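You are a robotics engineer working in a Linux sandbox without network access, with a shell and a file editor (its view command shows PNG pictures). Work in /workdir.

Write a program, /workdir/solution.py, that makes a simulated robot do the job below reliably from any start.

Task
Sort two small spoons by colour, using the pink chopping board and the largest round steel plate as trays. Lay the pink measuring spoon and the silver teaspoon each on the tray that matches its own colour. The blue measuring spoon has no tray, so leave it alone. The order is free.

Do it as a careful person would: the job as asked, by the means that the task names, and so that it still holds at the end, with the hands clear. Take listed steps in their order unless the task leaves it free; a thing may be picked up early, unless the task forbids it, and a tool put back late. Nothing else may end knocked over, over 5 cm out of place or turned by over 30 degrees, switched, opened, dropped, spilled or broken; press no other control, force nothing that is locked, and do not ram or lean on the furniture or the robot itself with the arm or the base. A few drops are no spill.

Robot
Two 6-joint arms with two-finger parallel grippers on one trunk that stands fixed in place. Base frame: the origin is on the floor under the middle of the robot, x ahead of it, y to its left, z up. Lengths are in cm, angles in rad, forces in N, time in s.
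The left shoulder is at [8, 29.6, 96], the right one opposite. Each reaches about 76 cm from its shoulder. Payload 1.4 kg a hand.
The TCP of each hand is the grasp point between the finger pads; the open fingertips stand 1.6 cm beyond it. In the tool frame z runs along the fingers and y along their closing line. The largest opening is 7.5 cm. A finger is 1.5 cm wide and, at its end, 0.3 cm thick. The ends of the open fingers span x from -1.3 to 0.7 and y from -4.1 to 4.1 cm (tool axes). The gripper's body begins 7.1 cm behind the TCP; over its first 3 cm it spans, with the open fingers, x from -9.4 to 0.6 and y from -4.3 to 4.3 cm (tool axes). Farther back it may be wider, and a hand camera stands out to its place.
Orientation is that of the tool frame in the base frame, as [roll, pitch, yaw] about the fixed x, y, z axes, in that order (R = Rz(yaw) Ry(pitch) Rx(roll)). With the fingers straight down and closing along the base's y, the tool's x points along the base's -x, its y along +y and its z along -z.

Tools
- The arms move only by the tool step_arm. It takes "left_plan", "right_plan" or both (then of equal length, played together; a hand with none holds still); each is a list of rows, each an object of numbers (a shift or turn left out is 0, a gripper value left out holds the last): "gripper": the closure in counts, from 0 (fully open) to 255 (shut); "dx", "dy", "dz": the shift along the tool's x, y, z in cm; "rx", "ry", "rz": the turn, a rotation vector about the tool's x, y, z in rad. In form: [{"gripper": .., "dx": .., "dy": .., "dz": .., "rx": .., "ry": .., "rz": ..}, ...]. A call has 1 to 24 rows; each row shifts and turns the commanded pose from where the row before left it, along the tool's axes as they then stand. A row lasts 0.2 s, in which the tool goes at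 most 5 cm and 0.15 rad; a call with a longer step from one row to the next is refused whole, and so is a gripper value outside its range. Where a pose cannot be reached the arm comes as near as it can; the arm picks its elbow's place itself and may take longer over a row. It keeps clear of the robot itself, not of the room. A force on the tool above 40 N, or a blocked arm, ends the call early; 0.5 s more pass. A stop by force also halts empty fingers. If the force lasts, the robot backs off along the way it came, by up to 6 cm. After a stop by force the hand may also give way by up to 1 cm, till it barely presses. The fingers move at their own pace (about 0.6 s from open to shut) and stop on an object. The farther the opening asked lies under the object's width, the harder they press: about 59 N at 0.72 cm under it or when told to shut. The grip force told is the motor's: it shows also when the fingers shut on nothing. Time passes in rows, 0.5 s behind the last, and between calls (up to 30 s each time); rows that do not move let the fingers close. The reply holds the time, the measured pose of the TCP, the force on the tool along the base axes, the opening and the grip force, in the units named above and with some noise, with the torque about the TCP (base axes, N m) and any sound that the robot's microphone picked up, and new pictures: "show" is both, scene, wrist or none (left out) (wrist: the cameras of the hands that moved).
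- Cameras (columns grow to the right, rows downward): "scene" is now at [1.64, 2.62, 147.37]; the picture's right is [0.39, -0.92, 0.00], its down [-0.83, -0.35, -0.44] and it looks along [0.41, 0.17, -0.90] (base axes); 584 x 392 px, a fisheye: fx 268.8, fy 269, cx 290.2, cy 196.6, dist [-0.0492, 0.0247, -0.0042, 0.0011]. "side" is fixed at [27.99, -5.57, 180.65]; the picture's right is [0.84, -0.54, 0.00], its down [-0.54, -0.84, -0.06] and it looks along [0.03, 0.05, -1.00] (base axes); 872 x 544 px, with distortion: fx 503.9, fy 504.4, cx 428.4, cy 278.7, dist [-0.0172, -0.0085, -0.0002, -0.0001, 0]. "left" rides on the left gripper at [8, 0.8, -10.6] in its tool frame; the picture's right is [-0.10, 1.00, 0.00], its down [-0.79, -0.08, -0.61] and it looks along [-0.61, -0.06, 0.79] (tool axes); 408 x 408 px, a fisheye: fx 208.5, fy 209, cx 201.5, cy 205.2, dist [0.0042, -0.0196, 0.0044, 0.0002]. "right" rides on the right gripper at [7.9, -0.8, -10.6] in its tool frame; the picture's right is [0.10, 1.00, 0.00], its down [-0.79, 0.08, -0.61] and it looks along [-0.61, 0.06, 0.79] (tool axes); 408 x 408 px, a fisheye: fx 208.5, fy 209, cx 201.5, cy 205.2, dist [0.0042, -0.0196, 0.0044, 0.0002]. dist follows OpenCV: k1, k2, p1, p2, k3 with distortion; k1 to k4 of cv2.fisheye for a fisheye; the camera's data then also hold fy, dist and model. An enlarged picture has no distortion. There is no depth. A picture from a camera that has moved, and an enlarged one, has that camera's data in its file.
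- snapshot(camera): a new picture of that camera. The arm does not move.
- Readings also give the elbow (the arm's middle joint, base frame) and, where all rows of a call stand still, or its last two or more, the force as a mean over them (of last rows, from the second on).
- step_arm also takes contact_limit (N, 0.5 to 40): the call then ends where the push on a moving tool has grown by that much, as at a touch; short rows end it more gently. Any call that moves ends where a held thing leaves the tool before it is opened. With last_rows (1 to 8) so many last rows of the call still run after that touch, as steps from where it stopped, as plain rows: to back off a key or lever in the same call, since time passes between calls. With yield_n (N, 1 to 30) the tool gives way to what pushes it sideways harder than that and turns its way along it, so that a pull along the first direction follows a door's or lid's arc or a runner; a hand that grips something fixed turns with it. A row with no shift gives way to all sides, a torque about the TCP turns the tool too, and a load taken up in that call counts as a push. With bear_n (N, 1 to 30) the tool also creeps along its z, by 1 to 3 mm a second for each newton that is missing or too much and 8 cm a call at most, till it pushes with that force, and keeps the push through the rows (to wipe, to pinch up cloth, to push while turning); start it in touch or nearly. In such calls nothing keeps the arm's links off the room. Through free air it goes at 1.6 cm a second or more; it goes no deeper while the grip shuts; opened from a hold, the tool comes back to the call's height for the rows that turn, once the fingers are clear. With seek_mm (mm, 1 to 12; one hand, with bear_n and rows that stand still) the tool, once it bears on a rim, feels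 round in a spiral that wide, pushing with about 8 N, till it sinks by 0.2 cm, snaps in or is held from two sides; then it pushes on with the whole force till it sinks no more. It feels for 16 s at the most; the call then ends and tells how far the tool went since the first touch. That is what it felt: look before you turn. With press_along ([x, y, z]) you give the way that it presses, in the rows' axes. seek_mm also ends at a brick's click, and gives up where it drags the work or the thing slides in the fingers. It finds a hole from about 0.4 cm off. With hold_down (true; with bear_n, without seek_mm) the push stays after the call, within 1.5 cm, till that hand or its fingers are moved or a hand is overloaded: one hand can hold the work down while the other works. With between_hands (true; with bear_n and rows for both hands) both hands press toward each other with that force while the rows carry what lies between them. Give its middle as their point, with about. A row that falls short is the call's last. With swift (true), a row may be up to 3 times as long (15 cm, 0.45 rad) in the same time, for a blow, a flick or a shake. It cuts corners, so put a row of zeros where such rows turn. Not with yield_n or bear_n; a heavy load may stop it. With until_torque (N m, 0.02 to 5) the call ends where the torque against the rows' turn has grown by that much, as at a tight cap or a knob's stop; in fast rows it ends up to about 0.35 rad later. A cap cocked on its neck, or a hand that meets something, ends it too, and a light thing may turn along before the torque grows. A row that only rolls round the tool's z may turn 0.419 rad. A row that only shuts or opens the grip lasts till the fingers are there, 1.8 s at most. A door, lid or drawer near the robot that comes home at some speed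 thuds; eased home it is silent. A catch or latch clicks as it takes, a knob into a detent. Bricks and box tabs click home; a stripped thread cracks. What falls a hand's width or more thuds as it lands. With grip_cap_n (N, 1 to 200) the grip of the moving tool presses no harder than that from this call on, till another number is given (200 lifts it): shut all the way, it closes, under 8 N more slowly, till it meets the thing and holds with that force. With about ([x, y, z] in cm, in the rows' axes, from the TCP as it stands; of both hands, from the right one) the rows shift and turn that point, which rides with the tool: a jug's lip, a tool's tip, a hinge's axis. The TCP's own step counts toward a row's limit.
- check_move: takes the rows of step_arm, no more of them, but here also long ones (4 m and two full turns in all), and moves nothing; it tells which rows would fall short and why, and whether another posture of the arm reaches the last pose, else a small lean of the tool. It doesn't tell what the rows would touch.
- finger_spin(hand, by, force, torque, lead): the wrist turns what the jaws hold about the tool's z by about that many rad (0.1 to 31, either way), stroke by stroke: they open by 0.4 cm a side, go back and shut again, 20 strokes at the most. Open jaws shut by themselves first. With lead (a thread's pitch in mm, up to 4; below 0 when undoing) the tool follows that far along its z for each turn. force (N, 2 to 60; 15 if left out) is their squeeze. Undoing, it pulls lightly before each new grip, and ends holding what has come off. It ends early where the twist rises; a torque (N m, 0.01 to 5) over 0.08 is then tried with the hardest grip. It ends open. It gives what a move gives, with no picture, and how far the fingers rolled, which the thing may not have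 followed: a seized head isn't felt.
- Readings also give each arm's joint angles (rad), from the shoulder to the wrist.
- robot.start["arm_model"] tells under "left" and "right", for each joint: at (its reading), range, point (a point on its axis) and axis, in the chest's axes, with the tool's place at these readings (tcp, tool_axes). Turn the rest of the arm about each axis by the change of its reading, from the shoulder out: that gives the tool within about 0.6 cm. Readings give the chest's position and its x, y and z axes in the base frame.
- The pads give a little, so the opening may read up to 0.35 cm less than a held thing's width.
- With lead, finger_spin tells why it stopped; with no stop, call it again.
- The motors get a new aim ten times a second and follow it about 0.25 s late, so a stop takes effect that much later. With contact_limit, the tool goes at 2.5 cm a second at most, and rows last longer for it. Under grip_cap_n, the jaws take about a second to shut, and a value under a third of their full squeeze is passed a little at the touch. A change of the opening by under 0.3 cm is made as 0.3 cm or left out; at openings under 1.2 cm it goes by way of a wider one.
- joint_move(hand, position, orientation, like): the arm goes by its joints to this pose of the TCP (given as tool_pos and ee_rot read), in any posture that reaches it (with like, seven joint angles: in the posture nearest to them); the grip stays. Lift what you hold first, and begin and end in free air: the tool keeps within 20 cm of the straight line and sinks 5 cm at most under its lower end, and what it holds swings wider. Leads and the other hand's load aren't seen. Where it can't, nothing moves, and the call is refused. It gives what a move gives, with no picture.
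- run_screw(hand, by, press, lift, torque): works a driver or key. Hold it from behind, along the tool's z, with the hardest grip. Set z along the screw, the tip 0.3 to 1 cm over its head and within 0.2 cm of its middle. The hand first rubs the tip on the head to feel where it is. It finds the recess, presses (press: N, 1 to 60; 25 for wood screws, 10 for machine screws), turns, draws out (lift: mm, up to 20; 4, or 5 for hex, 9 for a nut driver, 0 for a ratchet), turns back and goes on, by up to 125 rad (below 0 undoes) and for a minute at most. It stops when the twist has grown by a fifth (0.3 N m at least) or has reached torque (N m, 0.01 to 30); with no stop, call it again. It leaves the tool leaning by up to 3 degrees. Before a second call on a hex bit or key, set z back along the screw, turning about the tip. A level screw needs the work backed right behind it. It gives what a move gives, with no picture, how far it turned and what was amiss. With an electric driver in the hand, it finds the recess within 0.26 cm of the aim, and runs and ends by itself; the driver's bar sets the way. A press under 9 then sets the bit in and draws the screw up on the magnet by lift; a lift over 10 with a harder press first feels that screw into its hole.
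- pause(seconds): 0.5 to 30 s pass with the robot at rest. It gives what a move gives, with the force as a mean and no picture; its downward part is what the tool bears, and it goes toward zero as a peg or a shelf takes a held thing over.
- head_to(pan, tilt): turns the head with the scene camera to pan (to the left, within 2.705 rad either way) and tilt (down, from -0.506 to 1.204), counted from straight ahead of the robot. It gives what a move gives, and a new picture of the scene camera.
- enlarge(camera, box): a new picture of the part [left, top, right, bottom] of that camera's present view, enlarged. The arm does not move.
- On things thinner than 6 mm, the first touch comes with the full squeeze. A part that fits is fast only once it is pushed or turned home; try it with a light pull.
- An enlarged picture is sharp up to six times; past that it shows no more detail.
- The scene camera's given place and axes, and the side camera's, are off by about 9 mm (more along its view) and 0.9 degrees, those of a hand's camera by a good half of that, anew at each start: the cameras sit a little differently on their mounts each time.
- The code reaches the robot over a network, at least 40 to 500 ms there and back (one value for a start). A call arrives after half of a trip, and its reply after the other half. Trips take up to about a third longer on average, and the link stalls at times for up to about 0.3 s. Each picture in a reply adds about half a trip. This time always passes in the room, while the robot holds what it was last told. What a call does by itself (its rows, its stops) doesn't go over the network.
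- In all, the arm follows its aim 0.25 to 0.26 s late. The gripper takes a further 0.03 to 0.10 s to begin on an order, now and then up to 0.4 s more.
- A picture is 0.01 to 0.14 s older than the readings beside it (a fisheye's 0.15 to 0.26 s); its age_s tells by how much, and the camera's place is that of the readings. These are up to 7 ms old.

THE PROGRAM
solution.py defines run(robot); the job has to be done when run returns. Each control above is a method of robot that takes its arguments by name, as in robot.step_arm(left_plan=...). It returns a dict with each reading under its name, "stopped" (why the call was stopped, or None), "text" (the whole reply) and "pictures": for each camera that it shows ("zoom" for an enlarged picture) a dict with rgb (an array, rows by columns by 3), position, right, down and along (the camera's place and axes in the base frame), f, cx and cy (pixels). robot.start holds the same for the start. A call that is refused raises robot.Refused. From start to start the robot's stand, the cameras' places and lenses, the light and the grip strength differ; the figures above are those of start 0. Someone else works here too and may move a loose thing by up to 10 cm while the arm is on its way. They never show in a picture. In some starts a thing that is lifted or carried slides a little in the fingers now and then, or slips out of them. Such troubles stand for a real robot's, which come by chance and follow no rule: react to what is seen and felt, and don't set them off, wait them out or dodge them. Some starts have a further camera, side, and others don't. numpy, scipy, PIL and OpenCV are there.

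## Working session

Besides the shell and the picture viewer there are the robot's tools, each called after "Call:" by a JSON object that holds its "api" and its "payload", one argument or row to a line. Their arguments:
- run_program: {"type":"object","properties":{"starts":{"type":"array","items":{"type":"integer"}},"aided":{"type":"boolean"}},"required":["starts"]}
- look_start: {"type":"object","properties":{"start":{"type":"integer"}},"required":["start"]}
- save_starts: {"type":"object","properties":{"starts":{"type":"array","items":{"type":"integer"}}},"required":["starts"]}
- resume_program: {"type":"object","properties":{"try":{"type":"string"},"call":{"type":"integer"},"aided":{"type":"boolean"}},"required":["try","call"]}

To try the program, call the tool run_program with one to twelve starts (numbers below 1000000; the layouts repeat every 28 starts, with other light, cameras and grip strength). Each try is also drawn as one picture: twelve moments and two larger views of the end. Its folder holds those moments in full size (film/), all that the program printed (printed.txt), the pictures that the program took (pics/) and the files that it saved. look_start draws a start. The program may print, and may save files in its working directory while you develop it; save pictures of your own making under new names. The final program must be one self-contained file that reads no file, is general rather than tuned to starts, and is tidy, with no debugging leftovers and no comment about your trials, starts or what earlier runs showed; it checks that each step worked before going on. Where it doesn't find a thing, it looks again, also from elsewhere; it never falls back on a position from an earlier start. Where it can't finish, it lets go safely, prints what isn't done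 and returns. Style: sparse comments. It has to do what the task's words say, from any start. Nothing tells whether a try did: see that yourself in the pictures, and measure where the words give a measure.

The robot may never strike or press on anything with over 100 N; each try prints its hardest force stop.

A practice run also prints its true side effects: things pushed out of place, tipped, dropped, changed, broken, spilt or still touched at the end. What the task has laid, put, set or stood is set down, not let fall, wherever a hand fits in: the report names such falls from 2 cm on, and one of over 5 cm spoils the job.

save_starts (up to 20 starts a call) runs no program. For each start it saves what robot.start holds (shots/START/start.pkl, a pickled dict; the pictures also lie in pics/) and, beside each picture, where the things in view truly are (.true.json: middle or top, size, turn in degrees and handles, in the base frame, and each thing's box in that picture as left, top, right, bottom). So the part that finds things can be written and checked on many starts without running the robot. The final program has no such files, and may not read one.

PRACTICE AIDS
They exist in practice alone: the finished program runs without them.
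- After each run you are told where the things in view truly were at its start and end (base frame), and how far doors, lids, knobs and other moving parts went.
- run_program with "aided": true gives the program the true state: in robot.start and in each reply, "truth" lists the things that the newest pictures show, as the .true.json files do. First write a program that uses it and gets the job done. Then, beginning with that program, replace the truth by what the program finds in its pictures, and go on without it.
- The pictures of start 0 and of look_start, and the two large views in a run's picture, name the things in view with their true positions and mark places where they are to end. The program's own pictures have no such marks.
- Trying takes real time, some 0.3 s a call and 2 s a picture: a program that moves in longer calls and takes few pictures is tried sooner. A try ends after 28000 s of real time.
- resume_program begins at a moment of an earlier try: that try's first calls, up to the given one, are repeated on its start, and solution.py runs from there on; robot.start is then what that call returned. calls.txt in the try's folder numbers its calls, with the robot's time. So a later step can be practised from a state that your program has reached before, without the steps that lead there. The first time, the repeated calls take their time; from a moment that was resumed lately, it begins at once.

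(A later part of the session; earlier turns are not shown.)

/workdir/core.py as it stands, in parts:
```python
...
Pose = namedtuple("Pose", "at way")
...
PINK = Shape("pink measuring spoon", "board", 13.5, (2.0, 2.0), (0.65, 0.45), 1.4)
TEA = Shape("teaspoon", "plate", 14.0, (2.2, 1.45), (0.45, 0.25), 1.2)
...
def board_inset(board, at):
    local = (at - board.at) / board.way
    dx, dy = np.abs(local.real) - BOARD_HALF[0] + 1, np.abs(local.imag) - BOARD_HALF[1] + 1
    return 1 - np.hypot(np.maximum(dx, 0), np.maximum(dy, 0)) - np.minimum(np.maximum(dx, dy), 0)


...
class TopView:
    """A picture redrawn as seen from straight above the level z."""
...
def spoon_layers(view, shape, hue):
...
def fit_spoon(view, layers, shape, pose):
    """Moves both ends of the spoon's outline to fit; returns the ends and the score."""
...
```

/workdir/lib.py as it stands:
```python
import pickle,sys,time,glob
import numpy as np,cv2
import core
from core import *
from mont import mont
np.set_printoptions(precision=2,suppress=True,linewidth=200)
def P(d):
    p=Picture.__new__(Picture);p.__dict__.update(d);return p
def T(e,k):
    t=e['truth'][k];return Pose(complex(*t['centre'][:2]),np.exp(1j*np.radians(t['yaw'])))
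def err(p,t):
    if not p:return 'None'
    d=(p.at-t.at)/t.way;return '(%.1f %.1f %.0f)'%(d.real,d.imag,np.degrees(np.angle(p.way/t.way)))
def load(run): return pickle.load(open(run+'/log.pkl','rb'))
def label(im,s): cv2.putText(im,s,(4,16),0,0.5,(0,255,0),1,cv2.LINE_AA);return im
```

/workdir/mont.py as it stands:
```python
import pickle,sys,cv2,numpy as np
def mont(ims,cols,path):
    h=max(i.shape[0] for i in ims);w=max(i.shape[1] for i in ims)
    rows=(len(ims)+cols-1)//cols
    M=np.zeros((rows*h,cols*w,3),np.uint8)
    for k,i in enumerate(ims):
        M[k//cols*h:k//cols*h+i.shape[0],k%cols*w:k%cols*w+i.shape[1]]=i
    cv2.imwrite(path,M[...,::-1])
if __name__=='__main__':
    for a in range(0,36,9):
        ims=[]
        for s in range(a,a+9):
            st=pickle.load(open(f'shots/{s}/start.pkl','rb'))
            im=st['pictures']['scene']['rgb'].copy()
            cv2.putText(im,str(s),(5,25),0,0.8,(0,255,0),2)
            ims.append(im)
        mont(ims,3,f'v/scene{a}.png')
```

View /workdir/runs/008_start0/film.png

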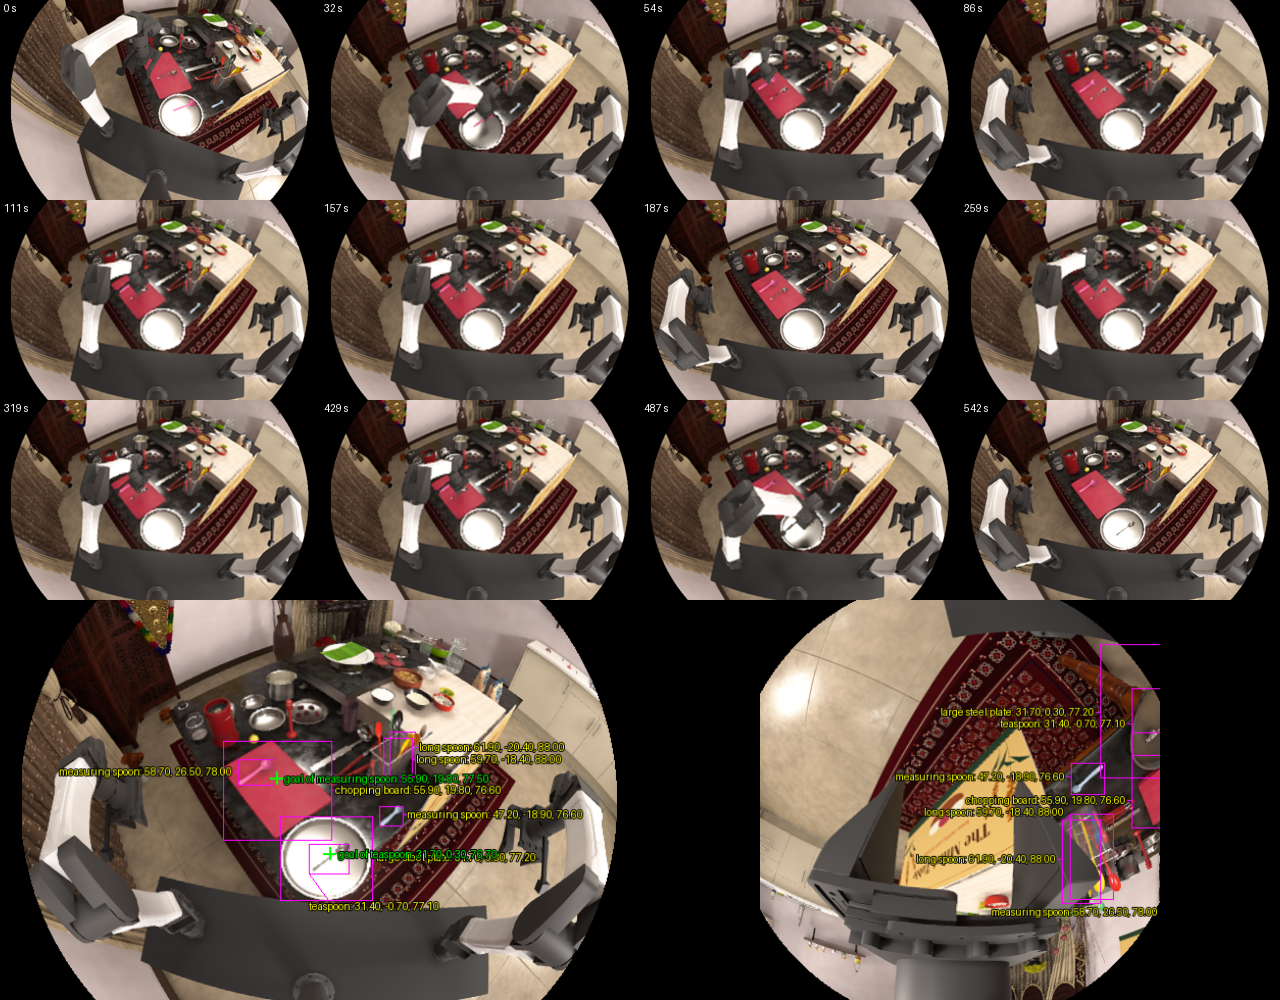

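```bash
cd /workdir && cat > an22.py <<'E'
from lib import *
import sys
def tv(e,half=13):
    p=P(e['pic']);sh=PINK if e['k']=='pink' else TEA
    tr={n:Pose(*v) for n,v in e['trays'].items()}
    def fl(at):
        return e['floor']+(1.2 if board_inset(tr['board'],at)>0 else 0.4 if abs(at-tr['plate'].at)<12.4 else 0)
    t=T(e,e['k']);v=TopView(p,t.at,half,fl(t.at)+sh.rise/2)
    body,edges=spoon_layers(v,sh,e['hue'])
    a=(v.rgb*(0.4+0.6*v.seen[...,None])).astype(np.uint8)
    b=np.dstack([body*255,np.abs(edges)*255,0*body]).clip(0,255).astype(np.uint8)
    f=lambda im:cv2.resize(np.ascontiguousarray(im[::-1]),(408,408))
    ends,sc=fit_spoon(v,(body,edges),sh,t)
    return [label(p.rgb.copy(),'%.0f %s %s %.2f true %.2f'%(e['t'],e['k'],err(Pose(*e['out'][0]),t),e['out'][1],sc)),f(a),f(b)]
if __name__=='__main__':
    ims=[]
    for a in sys.argv[1:]:
        run,ts=a.split(':');L=load('runs/'+run)
        for t in ts.split(','):
            k=None
            if t[-1] in 'pt':k=t[-1];t=t[:-1]
            e=min((e for e in L if e['kind']=='spoon' and (k is None or e['k'][0]==k)),key=lambda e:abs(e['t']-float(t)))
            r=tv(e);r[0]=cv2.resize(r[0],(408,408));ims+=r
    mont(ims,3 if len(ims)<=9 else 6,'v/a.png')
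E
python an22.py 008_start0:93,109,316.5; grep -v '^ *[0-9.]* *#' runs/008_start0/trace.txt | cut -c1-170 | tail -62
```

```text
 436.8 SURVEY
 438.0 board (55.3 21.2 135) err(-1.4 0.6 180) z 75.55 [-0. -0.  0.] 0.0s
 438.0 plate (30.3 1.6 0) err(-1.9 -0.1 46) 0.3s
 438.0 board (55.3 21.2 135) err(-1.4 0.6 -180) z 75.38 [-0. -0.  0.] 0.0s
 438.0 plate (30.9 1.8 0) err(-1.6 0.5 46) 0.0s
 438.0 spoon pink zoom (58.2 27.9 -46) 0.66 err(-1.4 0.7 -3) 1.4s
 438.0 spoon tea zoom (53.3 19.0 -45) 0.62 err(-1.2 0.6 -0) 1.5s
 438.0 PICK teaspoon
 443.1 PLAN_GRASP teaspoon
 443.1   plan (52.6+19.6j) -45.0 [18.] 0.0s
 447.5 board~ (55.7 20.2 135) err(-0.4 0.1 -180) 0.1s
 447.5 spoon tea hand (53.8 18.0 -43) 0.69 err(-0.1 0.3 2) 0.5s
 447.5 PLAN_GRASP teaspoon
 447.5   plan (53.1+18.6j) -43.0 [18.] 0.0s
 452.7 spoon tea hand (53.6 18.2 -43) 0.62 err(-0.4 0.3 2) 0.5s
 467.4 spoon tea hand (53.2 18.3 -48) 0.48 err(-0.8 0.0 -3) 0.4s
 471.4 PLACE
 471.4 PLAN_SPOT
 471.4   plan (30.9+1.9j) -43.0 [] 0.0s
 471.4 CARRY
 482.3       TRUTH tea [31.1, 0.2, 80.1] -47.0 21 [77.4, 82.9]
 482.3 plate (32.5 1.0 0) err(0.0 1.1 46) 0.0s
 498.8       TRUTH tea [31.6, -0.5, 77.2] -48.0 26 [75.9, 78.5]
 498.8 plate None  0.0s
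 498.8 RELEASE
 504.3 WITHDRAW
 510.1 SURVEY
 511.3       TRUTH tea [31.4, -0.7, 77.1] -48.0 0 [76.4, 77.8]
 511.3 board (55.3 21.2 135) err(-1.4 0.6 180) z 75.52 [-0. -0.  0.] 0.0s
 511.3 plate (30.3 1.6 0) err(-1.9 -0.1 46) 0.3s
 511.3 board (55.2 21.1 135) err(-1.4 0.4 180) z 75.53 [-0. -0.  0.] 0.0s
 511.3 plate (30.7 1.8 0) err(-1.8 0.4 46) 0.0s
 511.3 spoon pink zoom (58.1 27.9 -46) 0.66 err(-1.4 0.6 -3) 1.4s
 511.3 spoon tea zoom (41.9 8.6 -55) 0.53 err(0.1 14.0 -7) 1.5s
 511.3 PICK teaspoon
 516.5 PLAN_GRASP teaspoon
 516.5   plan (41.4+9.3j) -55.0 [18.] 0.0s
 520.9 board~ (55.8 20.7 135) err(-0.7 0.6 180) 0.1s
 520.9 plate (31.9 1.6 0) err(-0.8 1.1 46) 0.0s
 520.9 spoon tea hand (44.6 2.6 -77) 0.55 err(6.4 12.0 -29) 0.5s
 520.9 PLAN_GRASP teaspoon
 520.9   plan (44.5+3j) -77.0 [18.] 0.0s
 524.1 board~ (56.2 20.1 135) err(-0.0 0.4 180) 0.1s
 524.1 plate (31.9 1.4 0) err(-0.7 1.0 46) 0.0s
 524.1 spoon tea hand (38.7 -8.2 -149) 0.53 err(10.4 0.4 -101) 0.5s
 524.1 PLAN_GRASP teaspoon
 524.1   plan (38.7-8.2j) 31.0 [18.] 0.0s
 530.5 plate None  0.0s
 530.5 spoon tea hand (55.1 4.3 -145) 0.51 err(12.1 20.9 -97) 0.5s
 530.5 PLAN_GRASP teaspoon
 530.5   plan (54.4+3.8j) 35.0 [32.] 0.2s
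 532.9 >> Looking again: the arm was stopped on its way.
 532.9 WITHDRAW
 536.5 SURVEY
 537.6 board (55.4 21.3 135) err(-1.4 0.7 180) z 75.47 [-0. -0.  0.] 0.0s
 537.6 plate (30.4 1.7 0) err(-1.9 0.0 46) 0.3s
 537.6 board (55.3 21.2 135) err(-1.4 0.5 180) z 75.46 [-0. -0.  0.] 0.0s
 537.6 plate (30.8 1.9 0) err(-1.7 0.4 46) 0.0s
 537.6 spoon pink zoom (58.9 27.6 -40) 0.64 err(-0.7 0.9 3) 1.4s
 537.6 spoon tea zoom (42.0 8.6 -54) 0.52 err(0.2 14.1 -6) 1.5s
 537.6 WITHDRAW
 542.2 >> Not done: the teaspoon is not seen on the plate.
```

View /workdir/v/a.png

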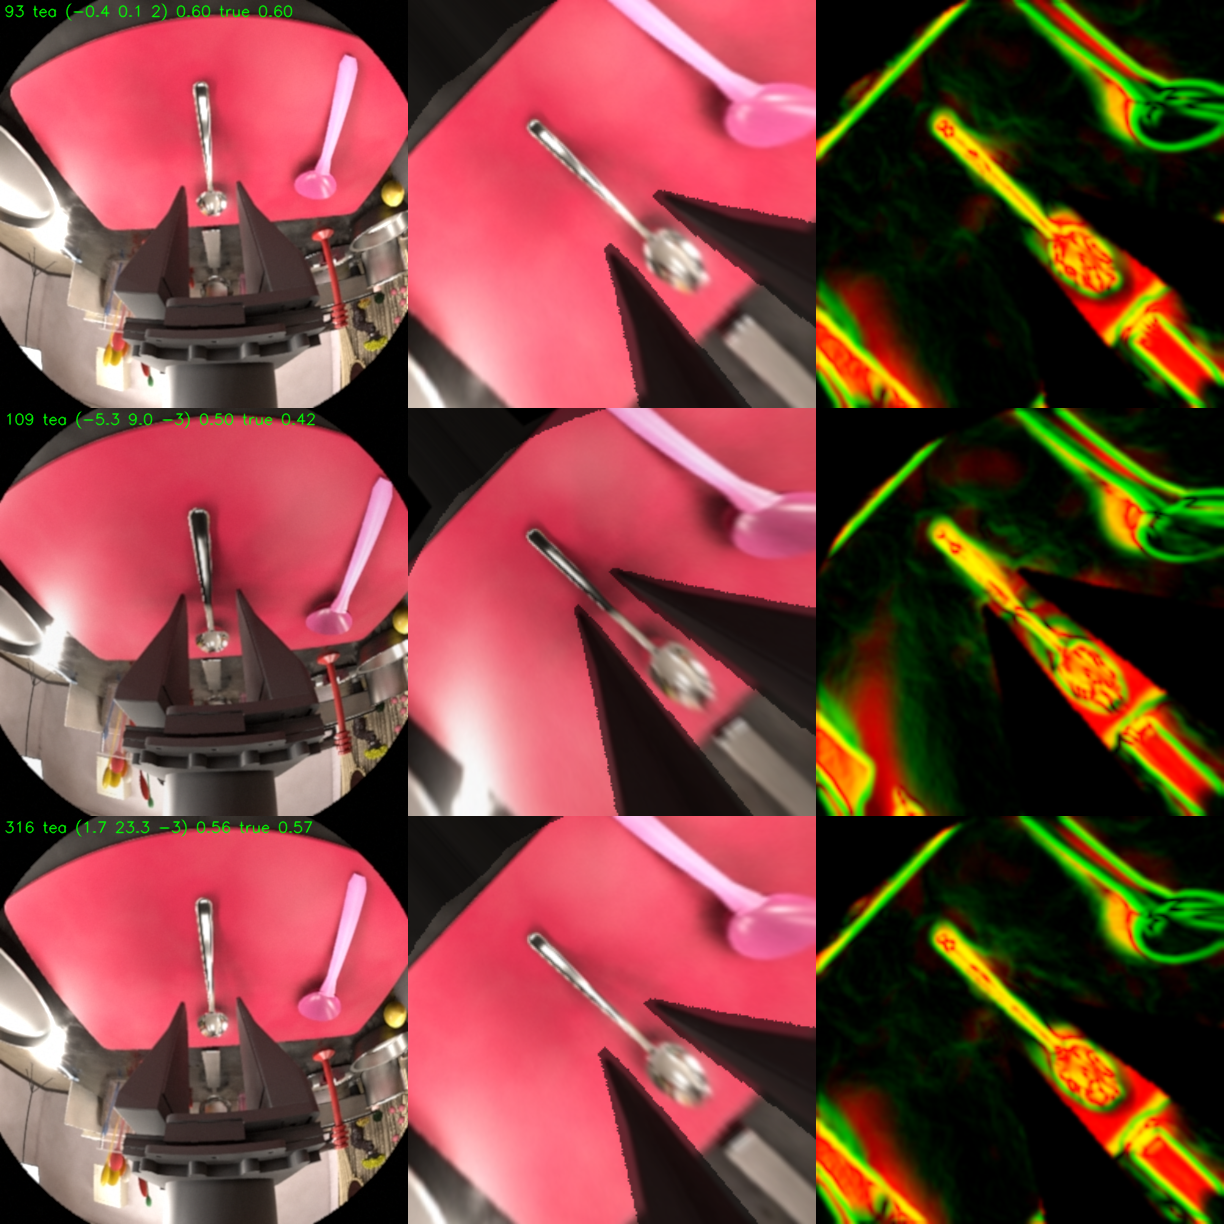

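```bash
cd /workdir && grep -v '^ *[0-9.]* *#' runs/008_start1/trace.txt | cut -c1-150 | sed -n '6,200p' | grep -v 'PLAN_\| board (\|WITHDRAW'; python an22.py 008_start0:511.3t,520.9,524.1 008_start1:400t 008_start2:120t,150t
```

```text
   6.2 SURVEY
   7.5 plate (38.8 0.8 0) err(-0.2 -0.0 45) 0.4s
   7.5 plate (39.0 0.8 0) err(-0.0 0.1 45) 0.0s
   7.5 spoon pink zoom (44.9 0.2 -46) 0.71 err(0.9 0.1 -1) 1.6s
   7.5 spoon tea zoom (61.2 17.7 -44) 0.63 err(0.3 0.3 1) 1.6s
   7.5 CALIBRATE
  16.8 mount [0. 0. 0.]
  17.8 board~ (63.1 20.5 132) err(-0.3 0.7 177) 0.1s
  17.8 PICK pink measuring spoon
  19.2   plan (44.2+0.8j) -46.0 [18.] 0.0s
  22.6 plate (39.6 0.6 0) err(0.5 0.4 45) 0.0s
  22.6 spoon pink hand (45.1 -0.3 -47) 0.65 err(1.3 -0.1 -2) 0.4s
  22.6   plan (44.5+0.4j) -47.0 [18.] 0.0s
  25.1 spoon pink hand (45.3 -0.9 -49) 0.72 err(1.9 -0.4 -4) 0.4s
  38.2 spoon pink hand (46.1 -1.6 -44) 0.60 err(3.0 -0.3 1) 0.5s
  41.7 PLACE
  41.7   plan (52.3+14.2j) -47.0 [] 0.2s
  41.7 CARRY
  49.5       TRUTH pink [51.8, 14.4, 81.5] -43.0 21 [79.9, 83.0]
  49.5 board~ (63.0 19.6 133) err(0.2 -0.0 178) 0.1s
  63.4       TRUTH pink [52.0, 14.4, 78.1] -42.0 22 [76.5, 79.6]
  63.4 board~ (63.0 19.6 133) err(0.2 -0.0 178) 0.1s
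  63.4 RELEASE
  75.0 SURVEY
  76.1 plate (38.7 0.7 0) err(-0.1 0.0 45) 0.3s
  76.1 plate (39.1 0.7 0) err(0.2 0.3 45) 0.0s
  76.1 spoon pink zoom (52.3 14.4 -43) 0.72 err(0.3 0.2 -0) 1.6s
  76.1 spoon tea zoom (61.1 17.7 -44) 0.64 err(0.3 0.2 1) 1.7s
  76.1 PICK teaspoon
  81.4   plan (60.5+18.3j) -44.0 [20.] 0.0s
  85.9 board~ (63.0 19.5 132) err(0.2 -0.2 177) 0.1s
  85.9 spoon tea hand (60.8 17.5 -46) 0.64 err(0.2 -0.2 -1) 0.5s
  85.9   plan (60.2+18.1j) -46.0 [20.] 0.0s
  89.4       TRUTH tea [62.8, 23.2, 77.9] -32.0 13 [76.9, 79.0]
  89.4 spoon tea hand (63.1 23.0 -32) 0.73 err(0.3 -0.1 0) 0.5s
  89.4   plan (62.3+23.4j) -32.0 [22.] 0.0s
  92.2 board~ (63.0 19.9 135) err(-0.0 0.1 180) 0.1s
  92.2 spoon tea hand (62.8 23.1 -32) 0.72 err(0.1 -0.1 0) 0.5s
  92.2   plan (62.1+23.6j) -32.0 [22.] 0.0s
  95.7 spoon tea hand (62.7 23.0 -32) 0.69 err(0.0 -0.2 -0) 0.5s
 109.1 spoon tea hand (63.0 22.8 -34) 0.56 err(0.4 -0.3 -2) 0.5s
 112.8 PLACE
 112.8   plan (38.5+1.1j) -32.0 [] 0.0s
 112.8 CARRY
 118.7 >> Looking again: the teaspoon slipped out of the fingers.
 123.9 SURVEY
 125.0       TRUTH pink [51.2, 13.8, 78.0] -51.0 20 [76.5, 79.6]
 125.0       TRUTH tea [53.2, 16.4, 77.9] -35.0 13 [76.9, 79.0]
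 125.0 plate (38.6 0.7 0) err(-0.2 -0.1 45) 0.3s
 125.0 plate (39.0 0.7 0) err(0.1 0.2 45) 0.0s
 125.0 spoon pink zoom (51.5 13.8 -52) 0.72 err(0.2 0.3 -1) 1.5s
 125.0 spoon tea zoom (53.5 16.4 -33) 0.58 err(0.3 0.1 2) 1.6s
 125.0 PICK teaspoon
 130.2   plan (53.1+16.6j) -33.0 [18.] 0.0s
 134.6 board~ (63.0 19.3 132) err(0.4 -0.3 177) 0.1s
 134.6 spoon tea hand (53.0 16.2 -35) 0.66 err(-0.1 -0.2 0) 0.5s
 134.6   plan (52.3+16.8j) -35.0 [18.] 0.0s
 138.8 spoon tea hand (53.3 16.1 -36) 0.62 err(0.2 -0.2 -1) 0.5s
 153.1 spoon tea hand (53.3 16.0 -36) 0.54 err(0.3 -0.3 -1) 0.5s
 156.6 PLACE
 156.6   plan (38.3+1.2j) -35.0 [] 0.0s
 156.6 CARRY
 160.9 >> Looking again: the teaspoon slipped out of the fingers.
 166.0 SURVEY
 167.1       TRUTH pink [48.6, 13.4, 78.0] -65.0 11 [76.7, 79.3]
 167.1       TRUTH tea [48.8, 14.1, 78.1] -29.0 2 [77.1, 79.0]
 167.1 plate (38.7 0.8 0) err(-0.2 0.1 45) 0.3s
 167.1 plate (38.9 0.8 0) err(-0.0 0.2 45) 0.1s
 167.1 spoon pink zoom (48.8 13.3 -64) 0.76 err(0.2 0.2 1) 1.7s
 167.1 spoon tea zoom (49.2 14.0 -29) 0.67 err(0.3 0.1 0) 1.7s
 167.1 PICK pink measuring spoon
 172.4   plan (48.7+13.7j) -64.0 [18.] 0.0s
 177.0 board~ (63.3 19.0 132) err(0.8 -0.3 177) 0.2s
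 177.0 plate (38.9 1.6 0) err(-0.6 0.8 45) 0.0s
 177.0 spoon pink hand (48.9 12.9 -67) 0.74 err(0.6 0.0 -2) 0.5s
 177.0   plan (48.5+13.7j) -67.0 [18.] 0.0s
 179.8 spoon pink hand (49.0 12.7 -68) 0.73 err(0.8 0.1 -3) 0.5s
 194.2 spoon pink hand (49.8 10.8 -60) 0.54 err(2.8 0.0 5) 0.4s
 197.7 PLACE
 197.7   plan (59.5+21.3j) -52.0 [] 0.2s
 197.7 CARRY
 204.2       TRUTH pink [60.0, 20.8, 81.2] -53.0 10 [80.0, 82.4]
 204.2       TRUTH tea [59.7, 21.3, 81.6] -25.0 84 [79.5, 83.7]
 204.2 board~ (63.1 20.0 135) err(-0.1 0.3 -180) 0.1s
 214.1       TRUTH pink [59.5, 21.1, 78.2] -53.0 11 [76.9, 79.4]
 214.1       TRUTH tea [59.2, 21.6, 78.6] -25.0 84 [76.6, 80.6]
 214.1 board~ (62.9 19.8 132) err(-0.1 0.0 177) 0.1s
 214.1 RELEASE
 222.8 SURVEY
 223.9       TRUTH pink [59.2, 20.9, 78.1] -53.0 15 [76.7, 79.5]
 223.9       TRUTH tea [58.9, 21.2, 78.1] -17.0 3 [77.1, 79.1]
 223.9 plate (38.6 0.7 0) err(-0.2 -0.1 45) 0.3s
 223.9 plate (39.0 0.7 0) err(0.1 0.2 45) 0.0s
 223.9 spoon pink zoom (59.6 20.9 -53) 0.64 err(0.3 0.4 0) 1.6s
 223.9 spoon tea zoom (59.5 21.4 -16) 0.63 err(0.5 0.4 1) 1.7s
 223.9 PICK teaspoon
 228.9   plan (54.3+22.9j) -16.0 [18.] 0.0s
 233.2 board~ (62.6 19.4 132) err(0.1 -0.5 177) 0.2s
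 233.2 spoon tea hand (59.0 20.9 -17) 0.68 err(0.2 -0.2 -0) 0.5s
 233.2   plan (53.4+22.7j) -17.0 [18.] 0.0s
 236.6 spoon tea hand (59.3 20.7 -19) 0.61 err(0.5 -0.4 -2) 0.5s
 250.8 spoon tea hand (59.3 20.7 -18) 0.56 err(0.6 -0.4 -1) 0.5s
 254.3 PLACE
 254.3   plan (33.8+2.3j) -17.0 [] 0.0s
 254.3 CARRY
 264.5       TRUTH tea [38.4, 1.3, 80.3] -16.0 8 [78.7, 82.0]
 264.5 plate (39.0 0.3 0) err(0.3 -0.1 45) 0.0s
 280.2       TRUTH tea [38.7, 1.0, 77.3] -16.0 3 [76.3, 78.3]
 280.2 plate (38.6 0.5 0) err(-0.1 -0.2 45) 0.0s
 280.2 RELEASE
 290.6 SURVEY
 291.6       TRUTH tea [38.9, 1.5, 77.1] -16.0 13 [76.1, 78.2]
 291.6       TRUTH plate [38.9, 1.0, 77.2] -46.0 0 [76.0, 78.4]
 291.6 plate (38.9 0.9 0) err(0.0 -0.1 46) 0.3s
 291.6 plate (39.1 1.1 0) err(0.0 0.2 46) 0.0s
 291.6 spoon pink zoom (59.2 20.8 -53) 0.65 err(0.1 0.3 -1) 1.5s
 291.6 spoon tea zoom (38.8 1.4 -16) 0.69 err(-0.1 -0.2 -0) 1.6s
 296.1 >> Done: both spoons lie on their trays.
```

View /workdir/v/a.png

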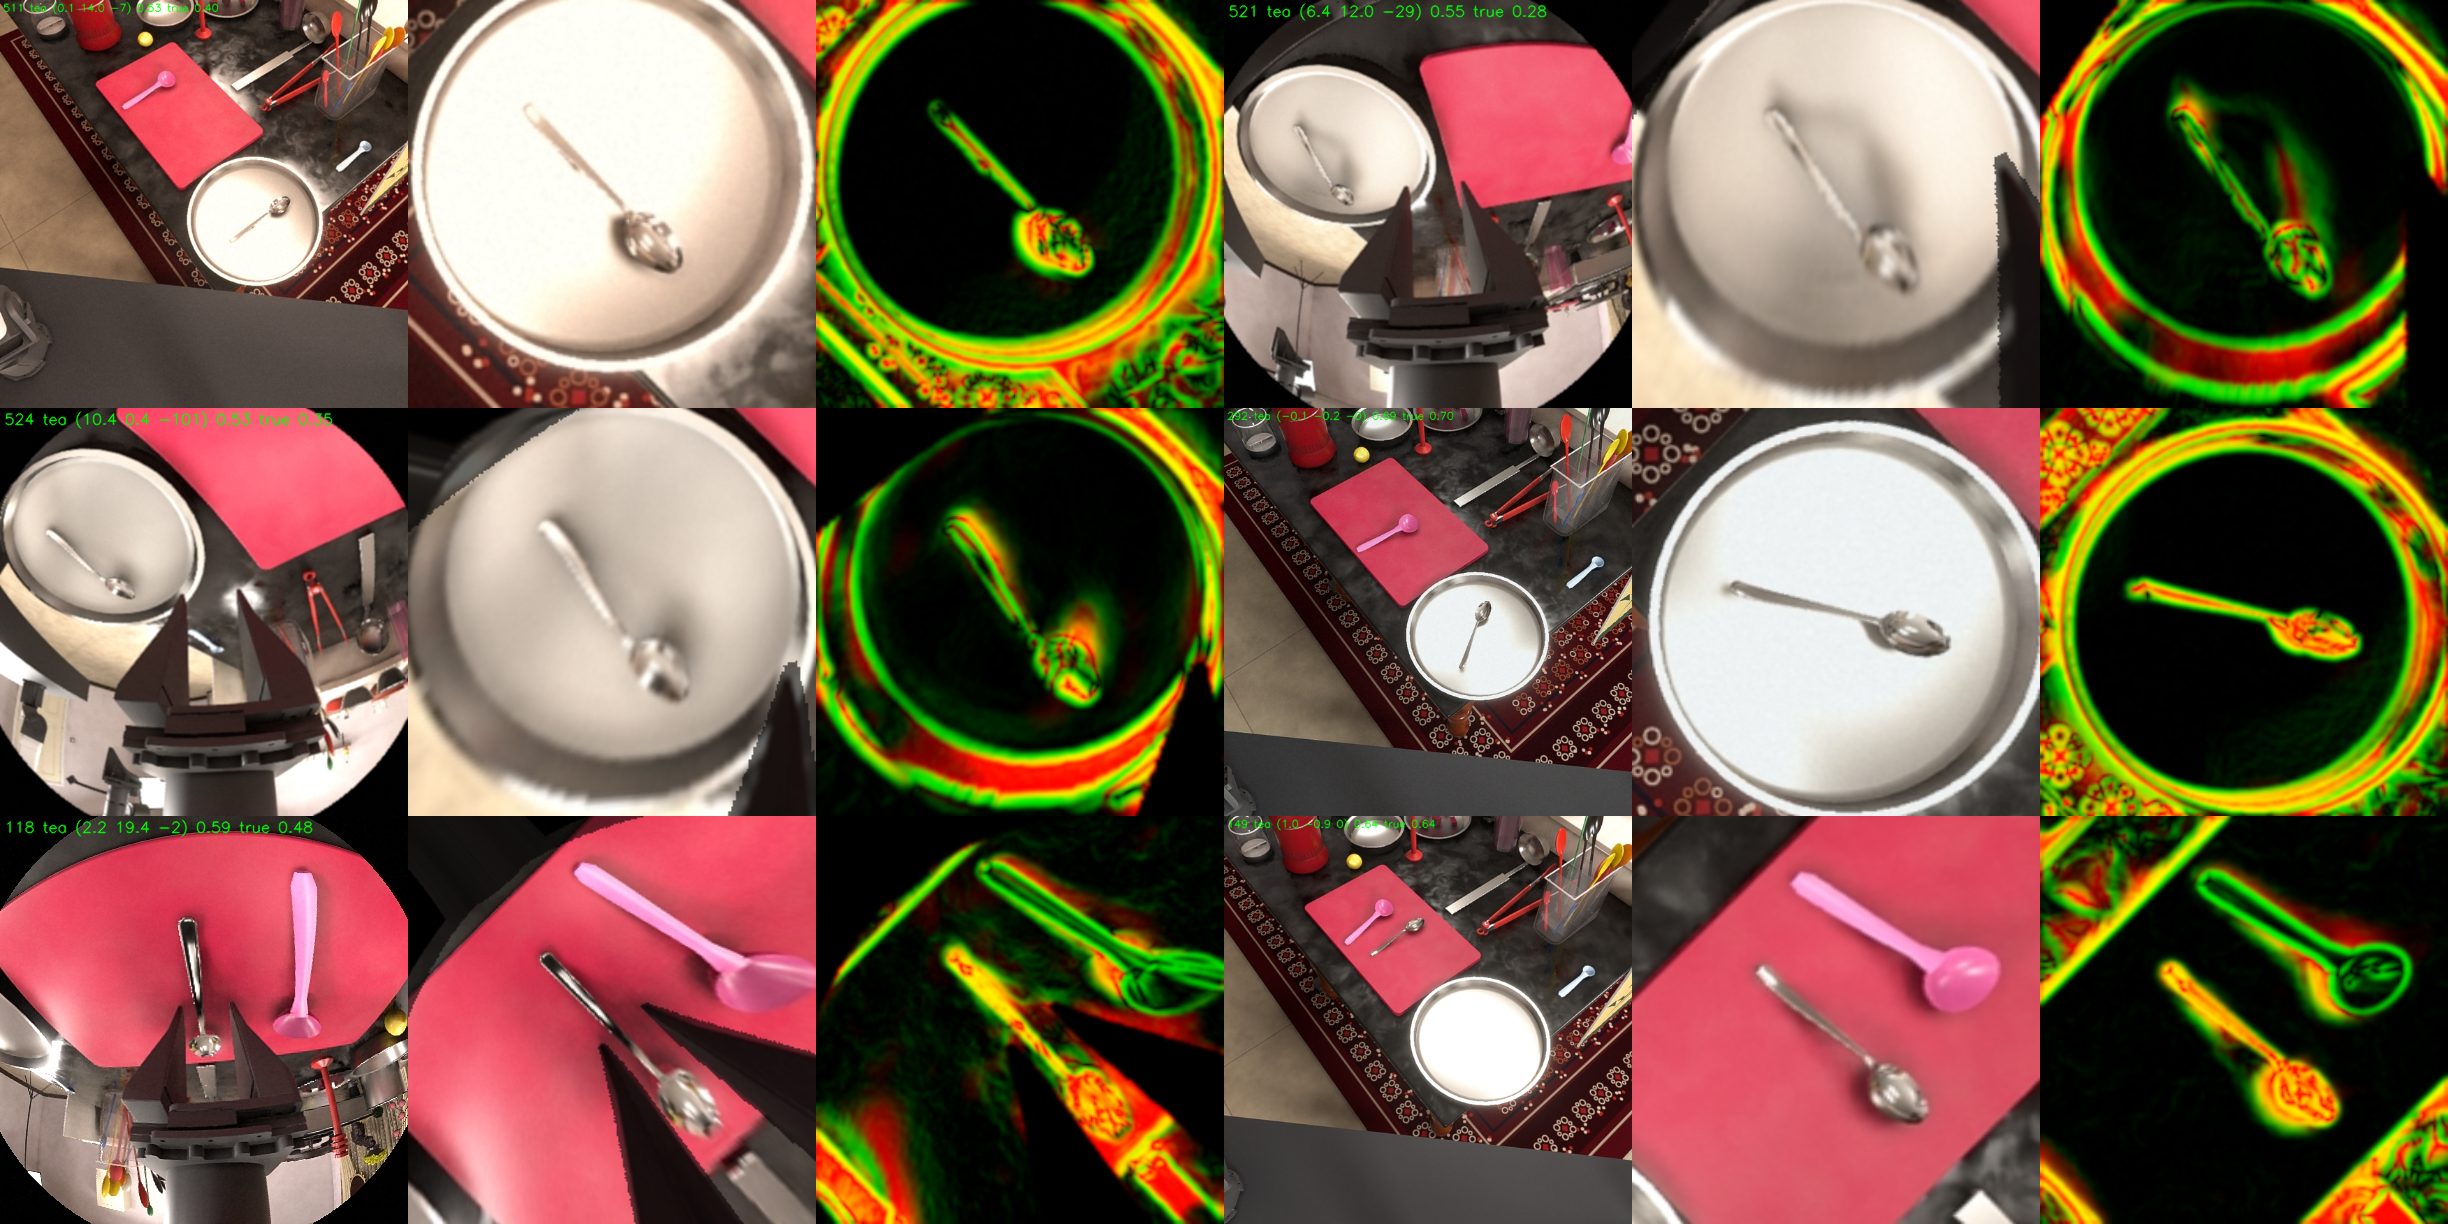

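```bash
cd /workdir && awk '$1>=462 && $1<=505' runs/008_start0/trace.txt | cut -c1-150; awk '$1>=107 && $1<=125 || $1>=152 && $1<=167 || $1>=250 && $1<=266' runs/008_start1/trace.txt | cut -c1-190
cat > an23.py <<'E'
from lib import *
ims=[]
for a in sys.argv[1:]:
    run,ts=a.split(':');L=load('runs/'+run)
    for t in ts.split(','):
        e=min(L,key=lambda e:abs(e['t']-float(t)))
        ims.append(label(cv2.resize(e['pic']['rgb'],(408,408)),'%s %.0f'%(run,e['t'])))
mont(ims,4,'v/a.png')
E
python an23.py 008_start0:467,482,499 008_start1:109,194,204,251,264
```

```text
 462.9    #336 l 2 [53.44 18.7  77.07] F [0.9, -0.3, 1.6] gap 3.37 0.1  
 464.0    #337 l 2 [53.47 18.73 76.98] F [3.5, -1.2, 2.9] gap 3.37 0.0  
 465.2    #338 l 2 [53.45 18.69 76.94] F [0.5, -0.1, 5.2] gap 3.37 0.3  
 466.3    #339 l 2 [53.46 18.68 76.98] F [0.3, -0.6, 2.7] gap 3.37 0.4  
 467.4    #340 l 2 [53.46 18.68 76.97] F [-0.7, 0.7, 2.8] gap 3.37 0.4  
 467.4 spoon tea hand (53.2 18.3 -48) 0.48 err(-0.8 0.0 -3) 0.4s
 471.4    #341 l 7 [53.42 18.58 76.98] F [-0.7, 0.2, 2.4] gap 0.53 30.7  
 471.4 PLACE
 471.4 PLAN_SPOT
 471.4   plan (30.9+1.9j) -43.0 [] 0.0s
 471.4 CARRY
 472.7    #342 l 3 [52.65 18.74 78.01] F [-0.2, 0.7, -2.6] gap 0.53 31.5  
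 473.7    #343 l 2 [52.72 18.75 79.86] F [0.0, 0.3, -2.2] gap 0.53 31.4  
 475.2    #344 l 4 [48.52 15.45 80.2 ] F [3.1, 0.6, -1.2] gap 0.53 31.2  
 476.7    #345 l 4 [44.08 11.87 79.86] F [8.3, -3.5, -2.7] gap 0.53 31.3  
 478.1    #346 l 4 [39.68  8.3  79.85] F [0.2, 0.2, -0.9] gap 0.53 31.4  
 479.6    #347 l 4 [35.29  4.78 79.78] F [3.8, -3.0, -1.3] gap 0.53 31.4  
 481.1    #348 l 4 [30.91  1.26 79.69] F [4.3, -4.0, -1.2] gap 0.53 31.0  
 482.3       TRUTH tea [31.1, 0.2, 80.1] -47.0 21 [77.4, 82.9]
 482.3    #349 l 2 [30.9   1.25 79.72] F [3.0, -2.4, -1.9] gap 0.53 31.0  
 482.3 plate (32.5 1.0 0) err(0.0 1.1 46) 0.0s
 483.5    #350 l 2 [30.88  1.15 79.61] F [2.7, -1.9, -0.7] gap 0.53 31.5  
 484.6    #351 l 2 [31.    1.04 79.52] F [1.5, 0.0, 1.4] gap 0.53 31.3  
 485.6    #352 l 2 [31.06  0.86 79.43] F [0.9, -0.3, 1.1] gap 0.53 30.1  
 486.8    #353 l 2 [31.08  0.82 79.12] F [0.2, -0.1, 1.4] gap 0.53 31.0  
 487.8    #354 l 2 [31.04  0.86 78.61] F [0.1, 1.4, 1.3] gap 0.53 31.1  
 488.9    #355 l 2 [31.04  0.86 78.27] F [0.8, 0.8, 1.4] gap 0.53 30.7  
 490.0    #356 l 2 [31.08  0.79 77.89] F [0.6, 0.1, 1.7] gap 0.53 31.4  
 491.2    #357 l 2 [31.15  0.72 77.63] F [0.7, 0.9, 2.6] gap 0.53 30.9  
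 492.3    #358 l 2 [31.2   0.62 77.39] F [0.6, 1.1, 3.2] gap 0.53 31.2  
 493.4    #359 l 2 [31.3   0.56 77.01] F [-2.2, 1.4, 3.9] gap 0.53 31.3  
 494.4    #360 l 2 [31.35  0.55 76.59] F [-1.8, 2.3, 3.8] gap 0.51 30.2  
 495.5    #361 l 2 [31.34  0.51 76.51] F [0.6, 1.4, 6.1] gap 0.51 30.8  
 496.6    #362 l 2 [31.34  0.51 76.5 ] F [-1.1, 1.8, 8.4] gap 0.51 30.5  
 497.7    #363 l 2 [31.35  0.5  76.54] F [1.8, -2.0, 1.7] gap 0.51 30.5  
 498.8       TRUTH tea [31.6, -0.5, 77.2] -48.0 26 [75.9, 78.5]
 498.8    #364 l 2 [31.36  0.51 76.53] F [0.8, 0.1, 2.9] gap 0.51 30.9  
 498.8 plate None  0.0s
 498.8 RELEASE
 500.2    #365 l 3 [31.34  0.51 76.52] F [1.0, -0.2, 2.8] gap 1.52 0.1  
 501.7    #366 l 3 [31.34  0.53 76.51] F [0.2, 0.9, 2.0] gap 2.82 0.0  
 503.2    #367 l 4 [30.76  1.28 79.02] F [0.4, 1.2, -2.4] gap 2.82 0.0  
 504.3    #368 l 2 [30.71  1.28 80.22] F [-0.2, 1.2, -3.5] gap 2.82 0.1  
 504.3 WITHDRAW
 107.1    #80 l 2 [62.4  23.48 77.26] F [4.1, 0.2, 4.6] gap 3.42 0.0  
 108.1    #81 l 2 [62.39 23.48 77.31] F [-1.8, 1.2, 2.6] gap 3.42 0.0  
 109.1    #82 l 2 [62.39 23.48 77.31] F [0.6, -0.4, 2.0] gap 3.42 0.0  
 109.1 spoon tea hand (63.0 22.8 -34) 0.56 err(0.4 -0.3 -2) 0.5s
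 112.8    #83 l 7 [62.57 23.51 77.31] F [0.7, 1.0, 2.2] gap 0.52 33.9  
 112.8 PLACE
 112.8 PLAN_SPOT
 112.8   plan (38.5+1.1j) -32.0 [] 0.0s
 112.8 CARRY
 114.0    #84 l 3 [62.06 23.54 78.94] F [-6.8, 0.9, -0.7] gap 0.52 33.9  
 114.9    #85 l 2 [62.25 23.55 80.46] F [-7.0, 0.3, -0.8] gap 0.52 33.7  
 116.5    #86 l 5 [57.11 19.05 79.25] F [8.3, -1.4, -0.3] gap 0.52 33.4  
 118.7    #87 l 5 [52.46 14.53 80.25] F [-0.2, 0.1, 1.0] gap 0.0 41.4 stopped in row 5 (left hand): the held thing left the tool; the commanded pose is now the measured one 
 118.7 >> Looking again: the teaspoon slipped out of the fingers.
 118.7 WITHDRAW
 119.8    #88 l 3 [49.87 15.34 85.91] F [6.6, -1.7, -0.3] gap 0.0 41.8  
 121.3    #89 l 4 [49.8  15.34 98.42] F [-6.9, 2.9, -2.9] gap 0.0 41.9  
 123.9    #90 l 10 [24.33 44.26 98.12] F [2.0, 0.0, -1.0] gap 0.0 41.9  
 123.9 SURVEY
 125.0       TRUTH pink [51.2, 13.8, 78.0] -51.0 20 [76.5, 79.6]
 125.0       TRUTH tea [53.2, 16.4, 77.9] -35.0 13 [76.9, 79.0]
 125.0 board (63.4 19.9 135) err(0.3 0.4 180) z 77.23 [-0.  0.  0.] 0.0s
 125.0 plate (38.6 0.7 0) err(-0.2 -0.1 45) 0.3s
 125.0 board (63.2 19.7 135) err(0.2 0.1 -180) z 77.37 [ 0. -0.  0.] 0.0s
 125.0 plate (39.0 0.7 0) err(0.1 0.2 45) 0.0s
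 125.0 spoon pink zoom (51.5 13.8 -52) 0.72 err(0.2 0.3 -1) 1.5s
 125.0 spoon tea zoom (53.5 16.4 -33) 0.58 err(0.3 0.1 2) 1.6s
 125.0 PICK teaspoon
 152.1    #112 l 2 [52.7  16.72 77.3 ] F [-2.3, 0.3, 3.2] gap 3.39 0.4  
 153.1    #113 l 2 [52.69 16.72 77.29] F [-1.8, 0.2, 2.5] gap 3.39 0.1  
 153.1 spoon tea hand (53.3 16.0 -36) 0.54 err(0.3 -0.3 -1) 0.5s
 156.6    #114 l 7 [52.71 16.58 77.26] F [1.2, -0.5, 2.9] gap 0.55 26.7  
 156.6 PLACE
 156.6 PLAN_SPOT
 156.6   plan (38.3+1.2j) -35.0 [] 0.0s
 156.6 CARRY
 157.8    #115 l 3 [51.71 16.86 77.9 ] F [4.5, -1.7, -2.7] gap 0.64 0.1  
 159.0    #116 l 3 [51.75 16.82 80.02] F [-2.5, 0.7, -2.6] gap 0.55 25.7  
 160.9    #117 l 5 [47.6  11.8  80.76] F [-1.6, 0.1, -0.3] gap 0.06 0.0 stopped in row 5 (left hand): the held thing left the tool; the commanded pose is now the measured one 
 160.9 >> Looking again: the teaspoon slipped out of the fingers.
 160.9 WITHDRAW
 162.1    #118 l 3 [45.02 12.92 86.63] F [3.6, -0.5, -0.4] gap 0.06 0.1  
 163.5    #119 l 4 [44.83 12.97 97.95] F [-9.2, 4.3, -4.9] gap 0.06 0.0  
 166.0    #120 l 10 [24.16 44.13 98.11] F [3.7, 1.0, 2.6] gap 0.06 0.0  
 166.0 SURVEY
 250.8    #184 l 2 [54.   22.44 77.25] F [-3.0, 0.1, 2.6] gap 3.45 0.0  
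 250.8 spoon tea hand (59.3 20.7 -18) 0.56 err(0.6 -0.4 -1) 0.5s
 254.3    #185 l 7 [54.06 22.37 77.24] F [-5.7, 0.6, 1.6] gap 0.81 31.7  
 254.3 PLACE
 254.3 PLAN_SPOT
 254.3   plan (33.8+2.3j) -17.0 [] 0.0s
 254.3 CARRY
 255.4    #186 l 3 [53.04 22.52 78.04] F [5.8, -0.3, -3.9] gap 0.81 32.5  
 256.6    #187 l 3 [53.23 22.54 80.11] F [-4.0, 1.3, -2.6] gap 0.81 31.5  
 258.0    #188 l 4 [49.49 18.55 80.52] F [9.6, -1.6, -1.0] gap 0.81 31.3  
 259.4    #189 l 4 [45.55 14.53 80.17] F [7.8, -2.2, -1.8] gap 0.81 31.9  
 260.8    #190 l 4 [41.6  10.59 80.01] F [4.8, -2.3, -0.9] gap 0.81 31.9  
 262.1    #191 l 4 [37.54  6.41 80.  ] F [1.2, -0.6, 0.0] gap 0.81 31.9  
 263.5    #192 l 4 [33.78  2.4  80.1 ] F [3.2, -3.2, -2.0] gap 0.81 32.3  
 264.5       TRUTH tea [38.4, 1.3, 80.3] -16.0 8 [78.7, 82.0]
 264.5    #193 l 2 [33.77  2.39 80.1 ] F [2.6, -2.2, -0.3] gap 0.81 31.6  
 264.5 plate (39.0 0.3 0) err(0.3 -0.1 45) 0.0s
 265.5    #194 l 2 [33.7   2.45 79.99] F [0.2, 0.6, 1.0] gap 0.81 32.0  
```

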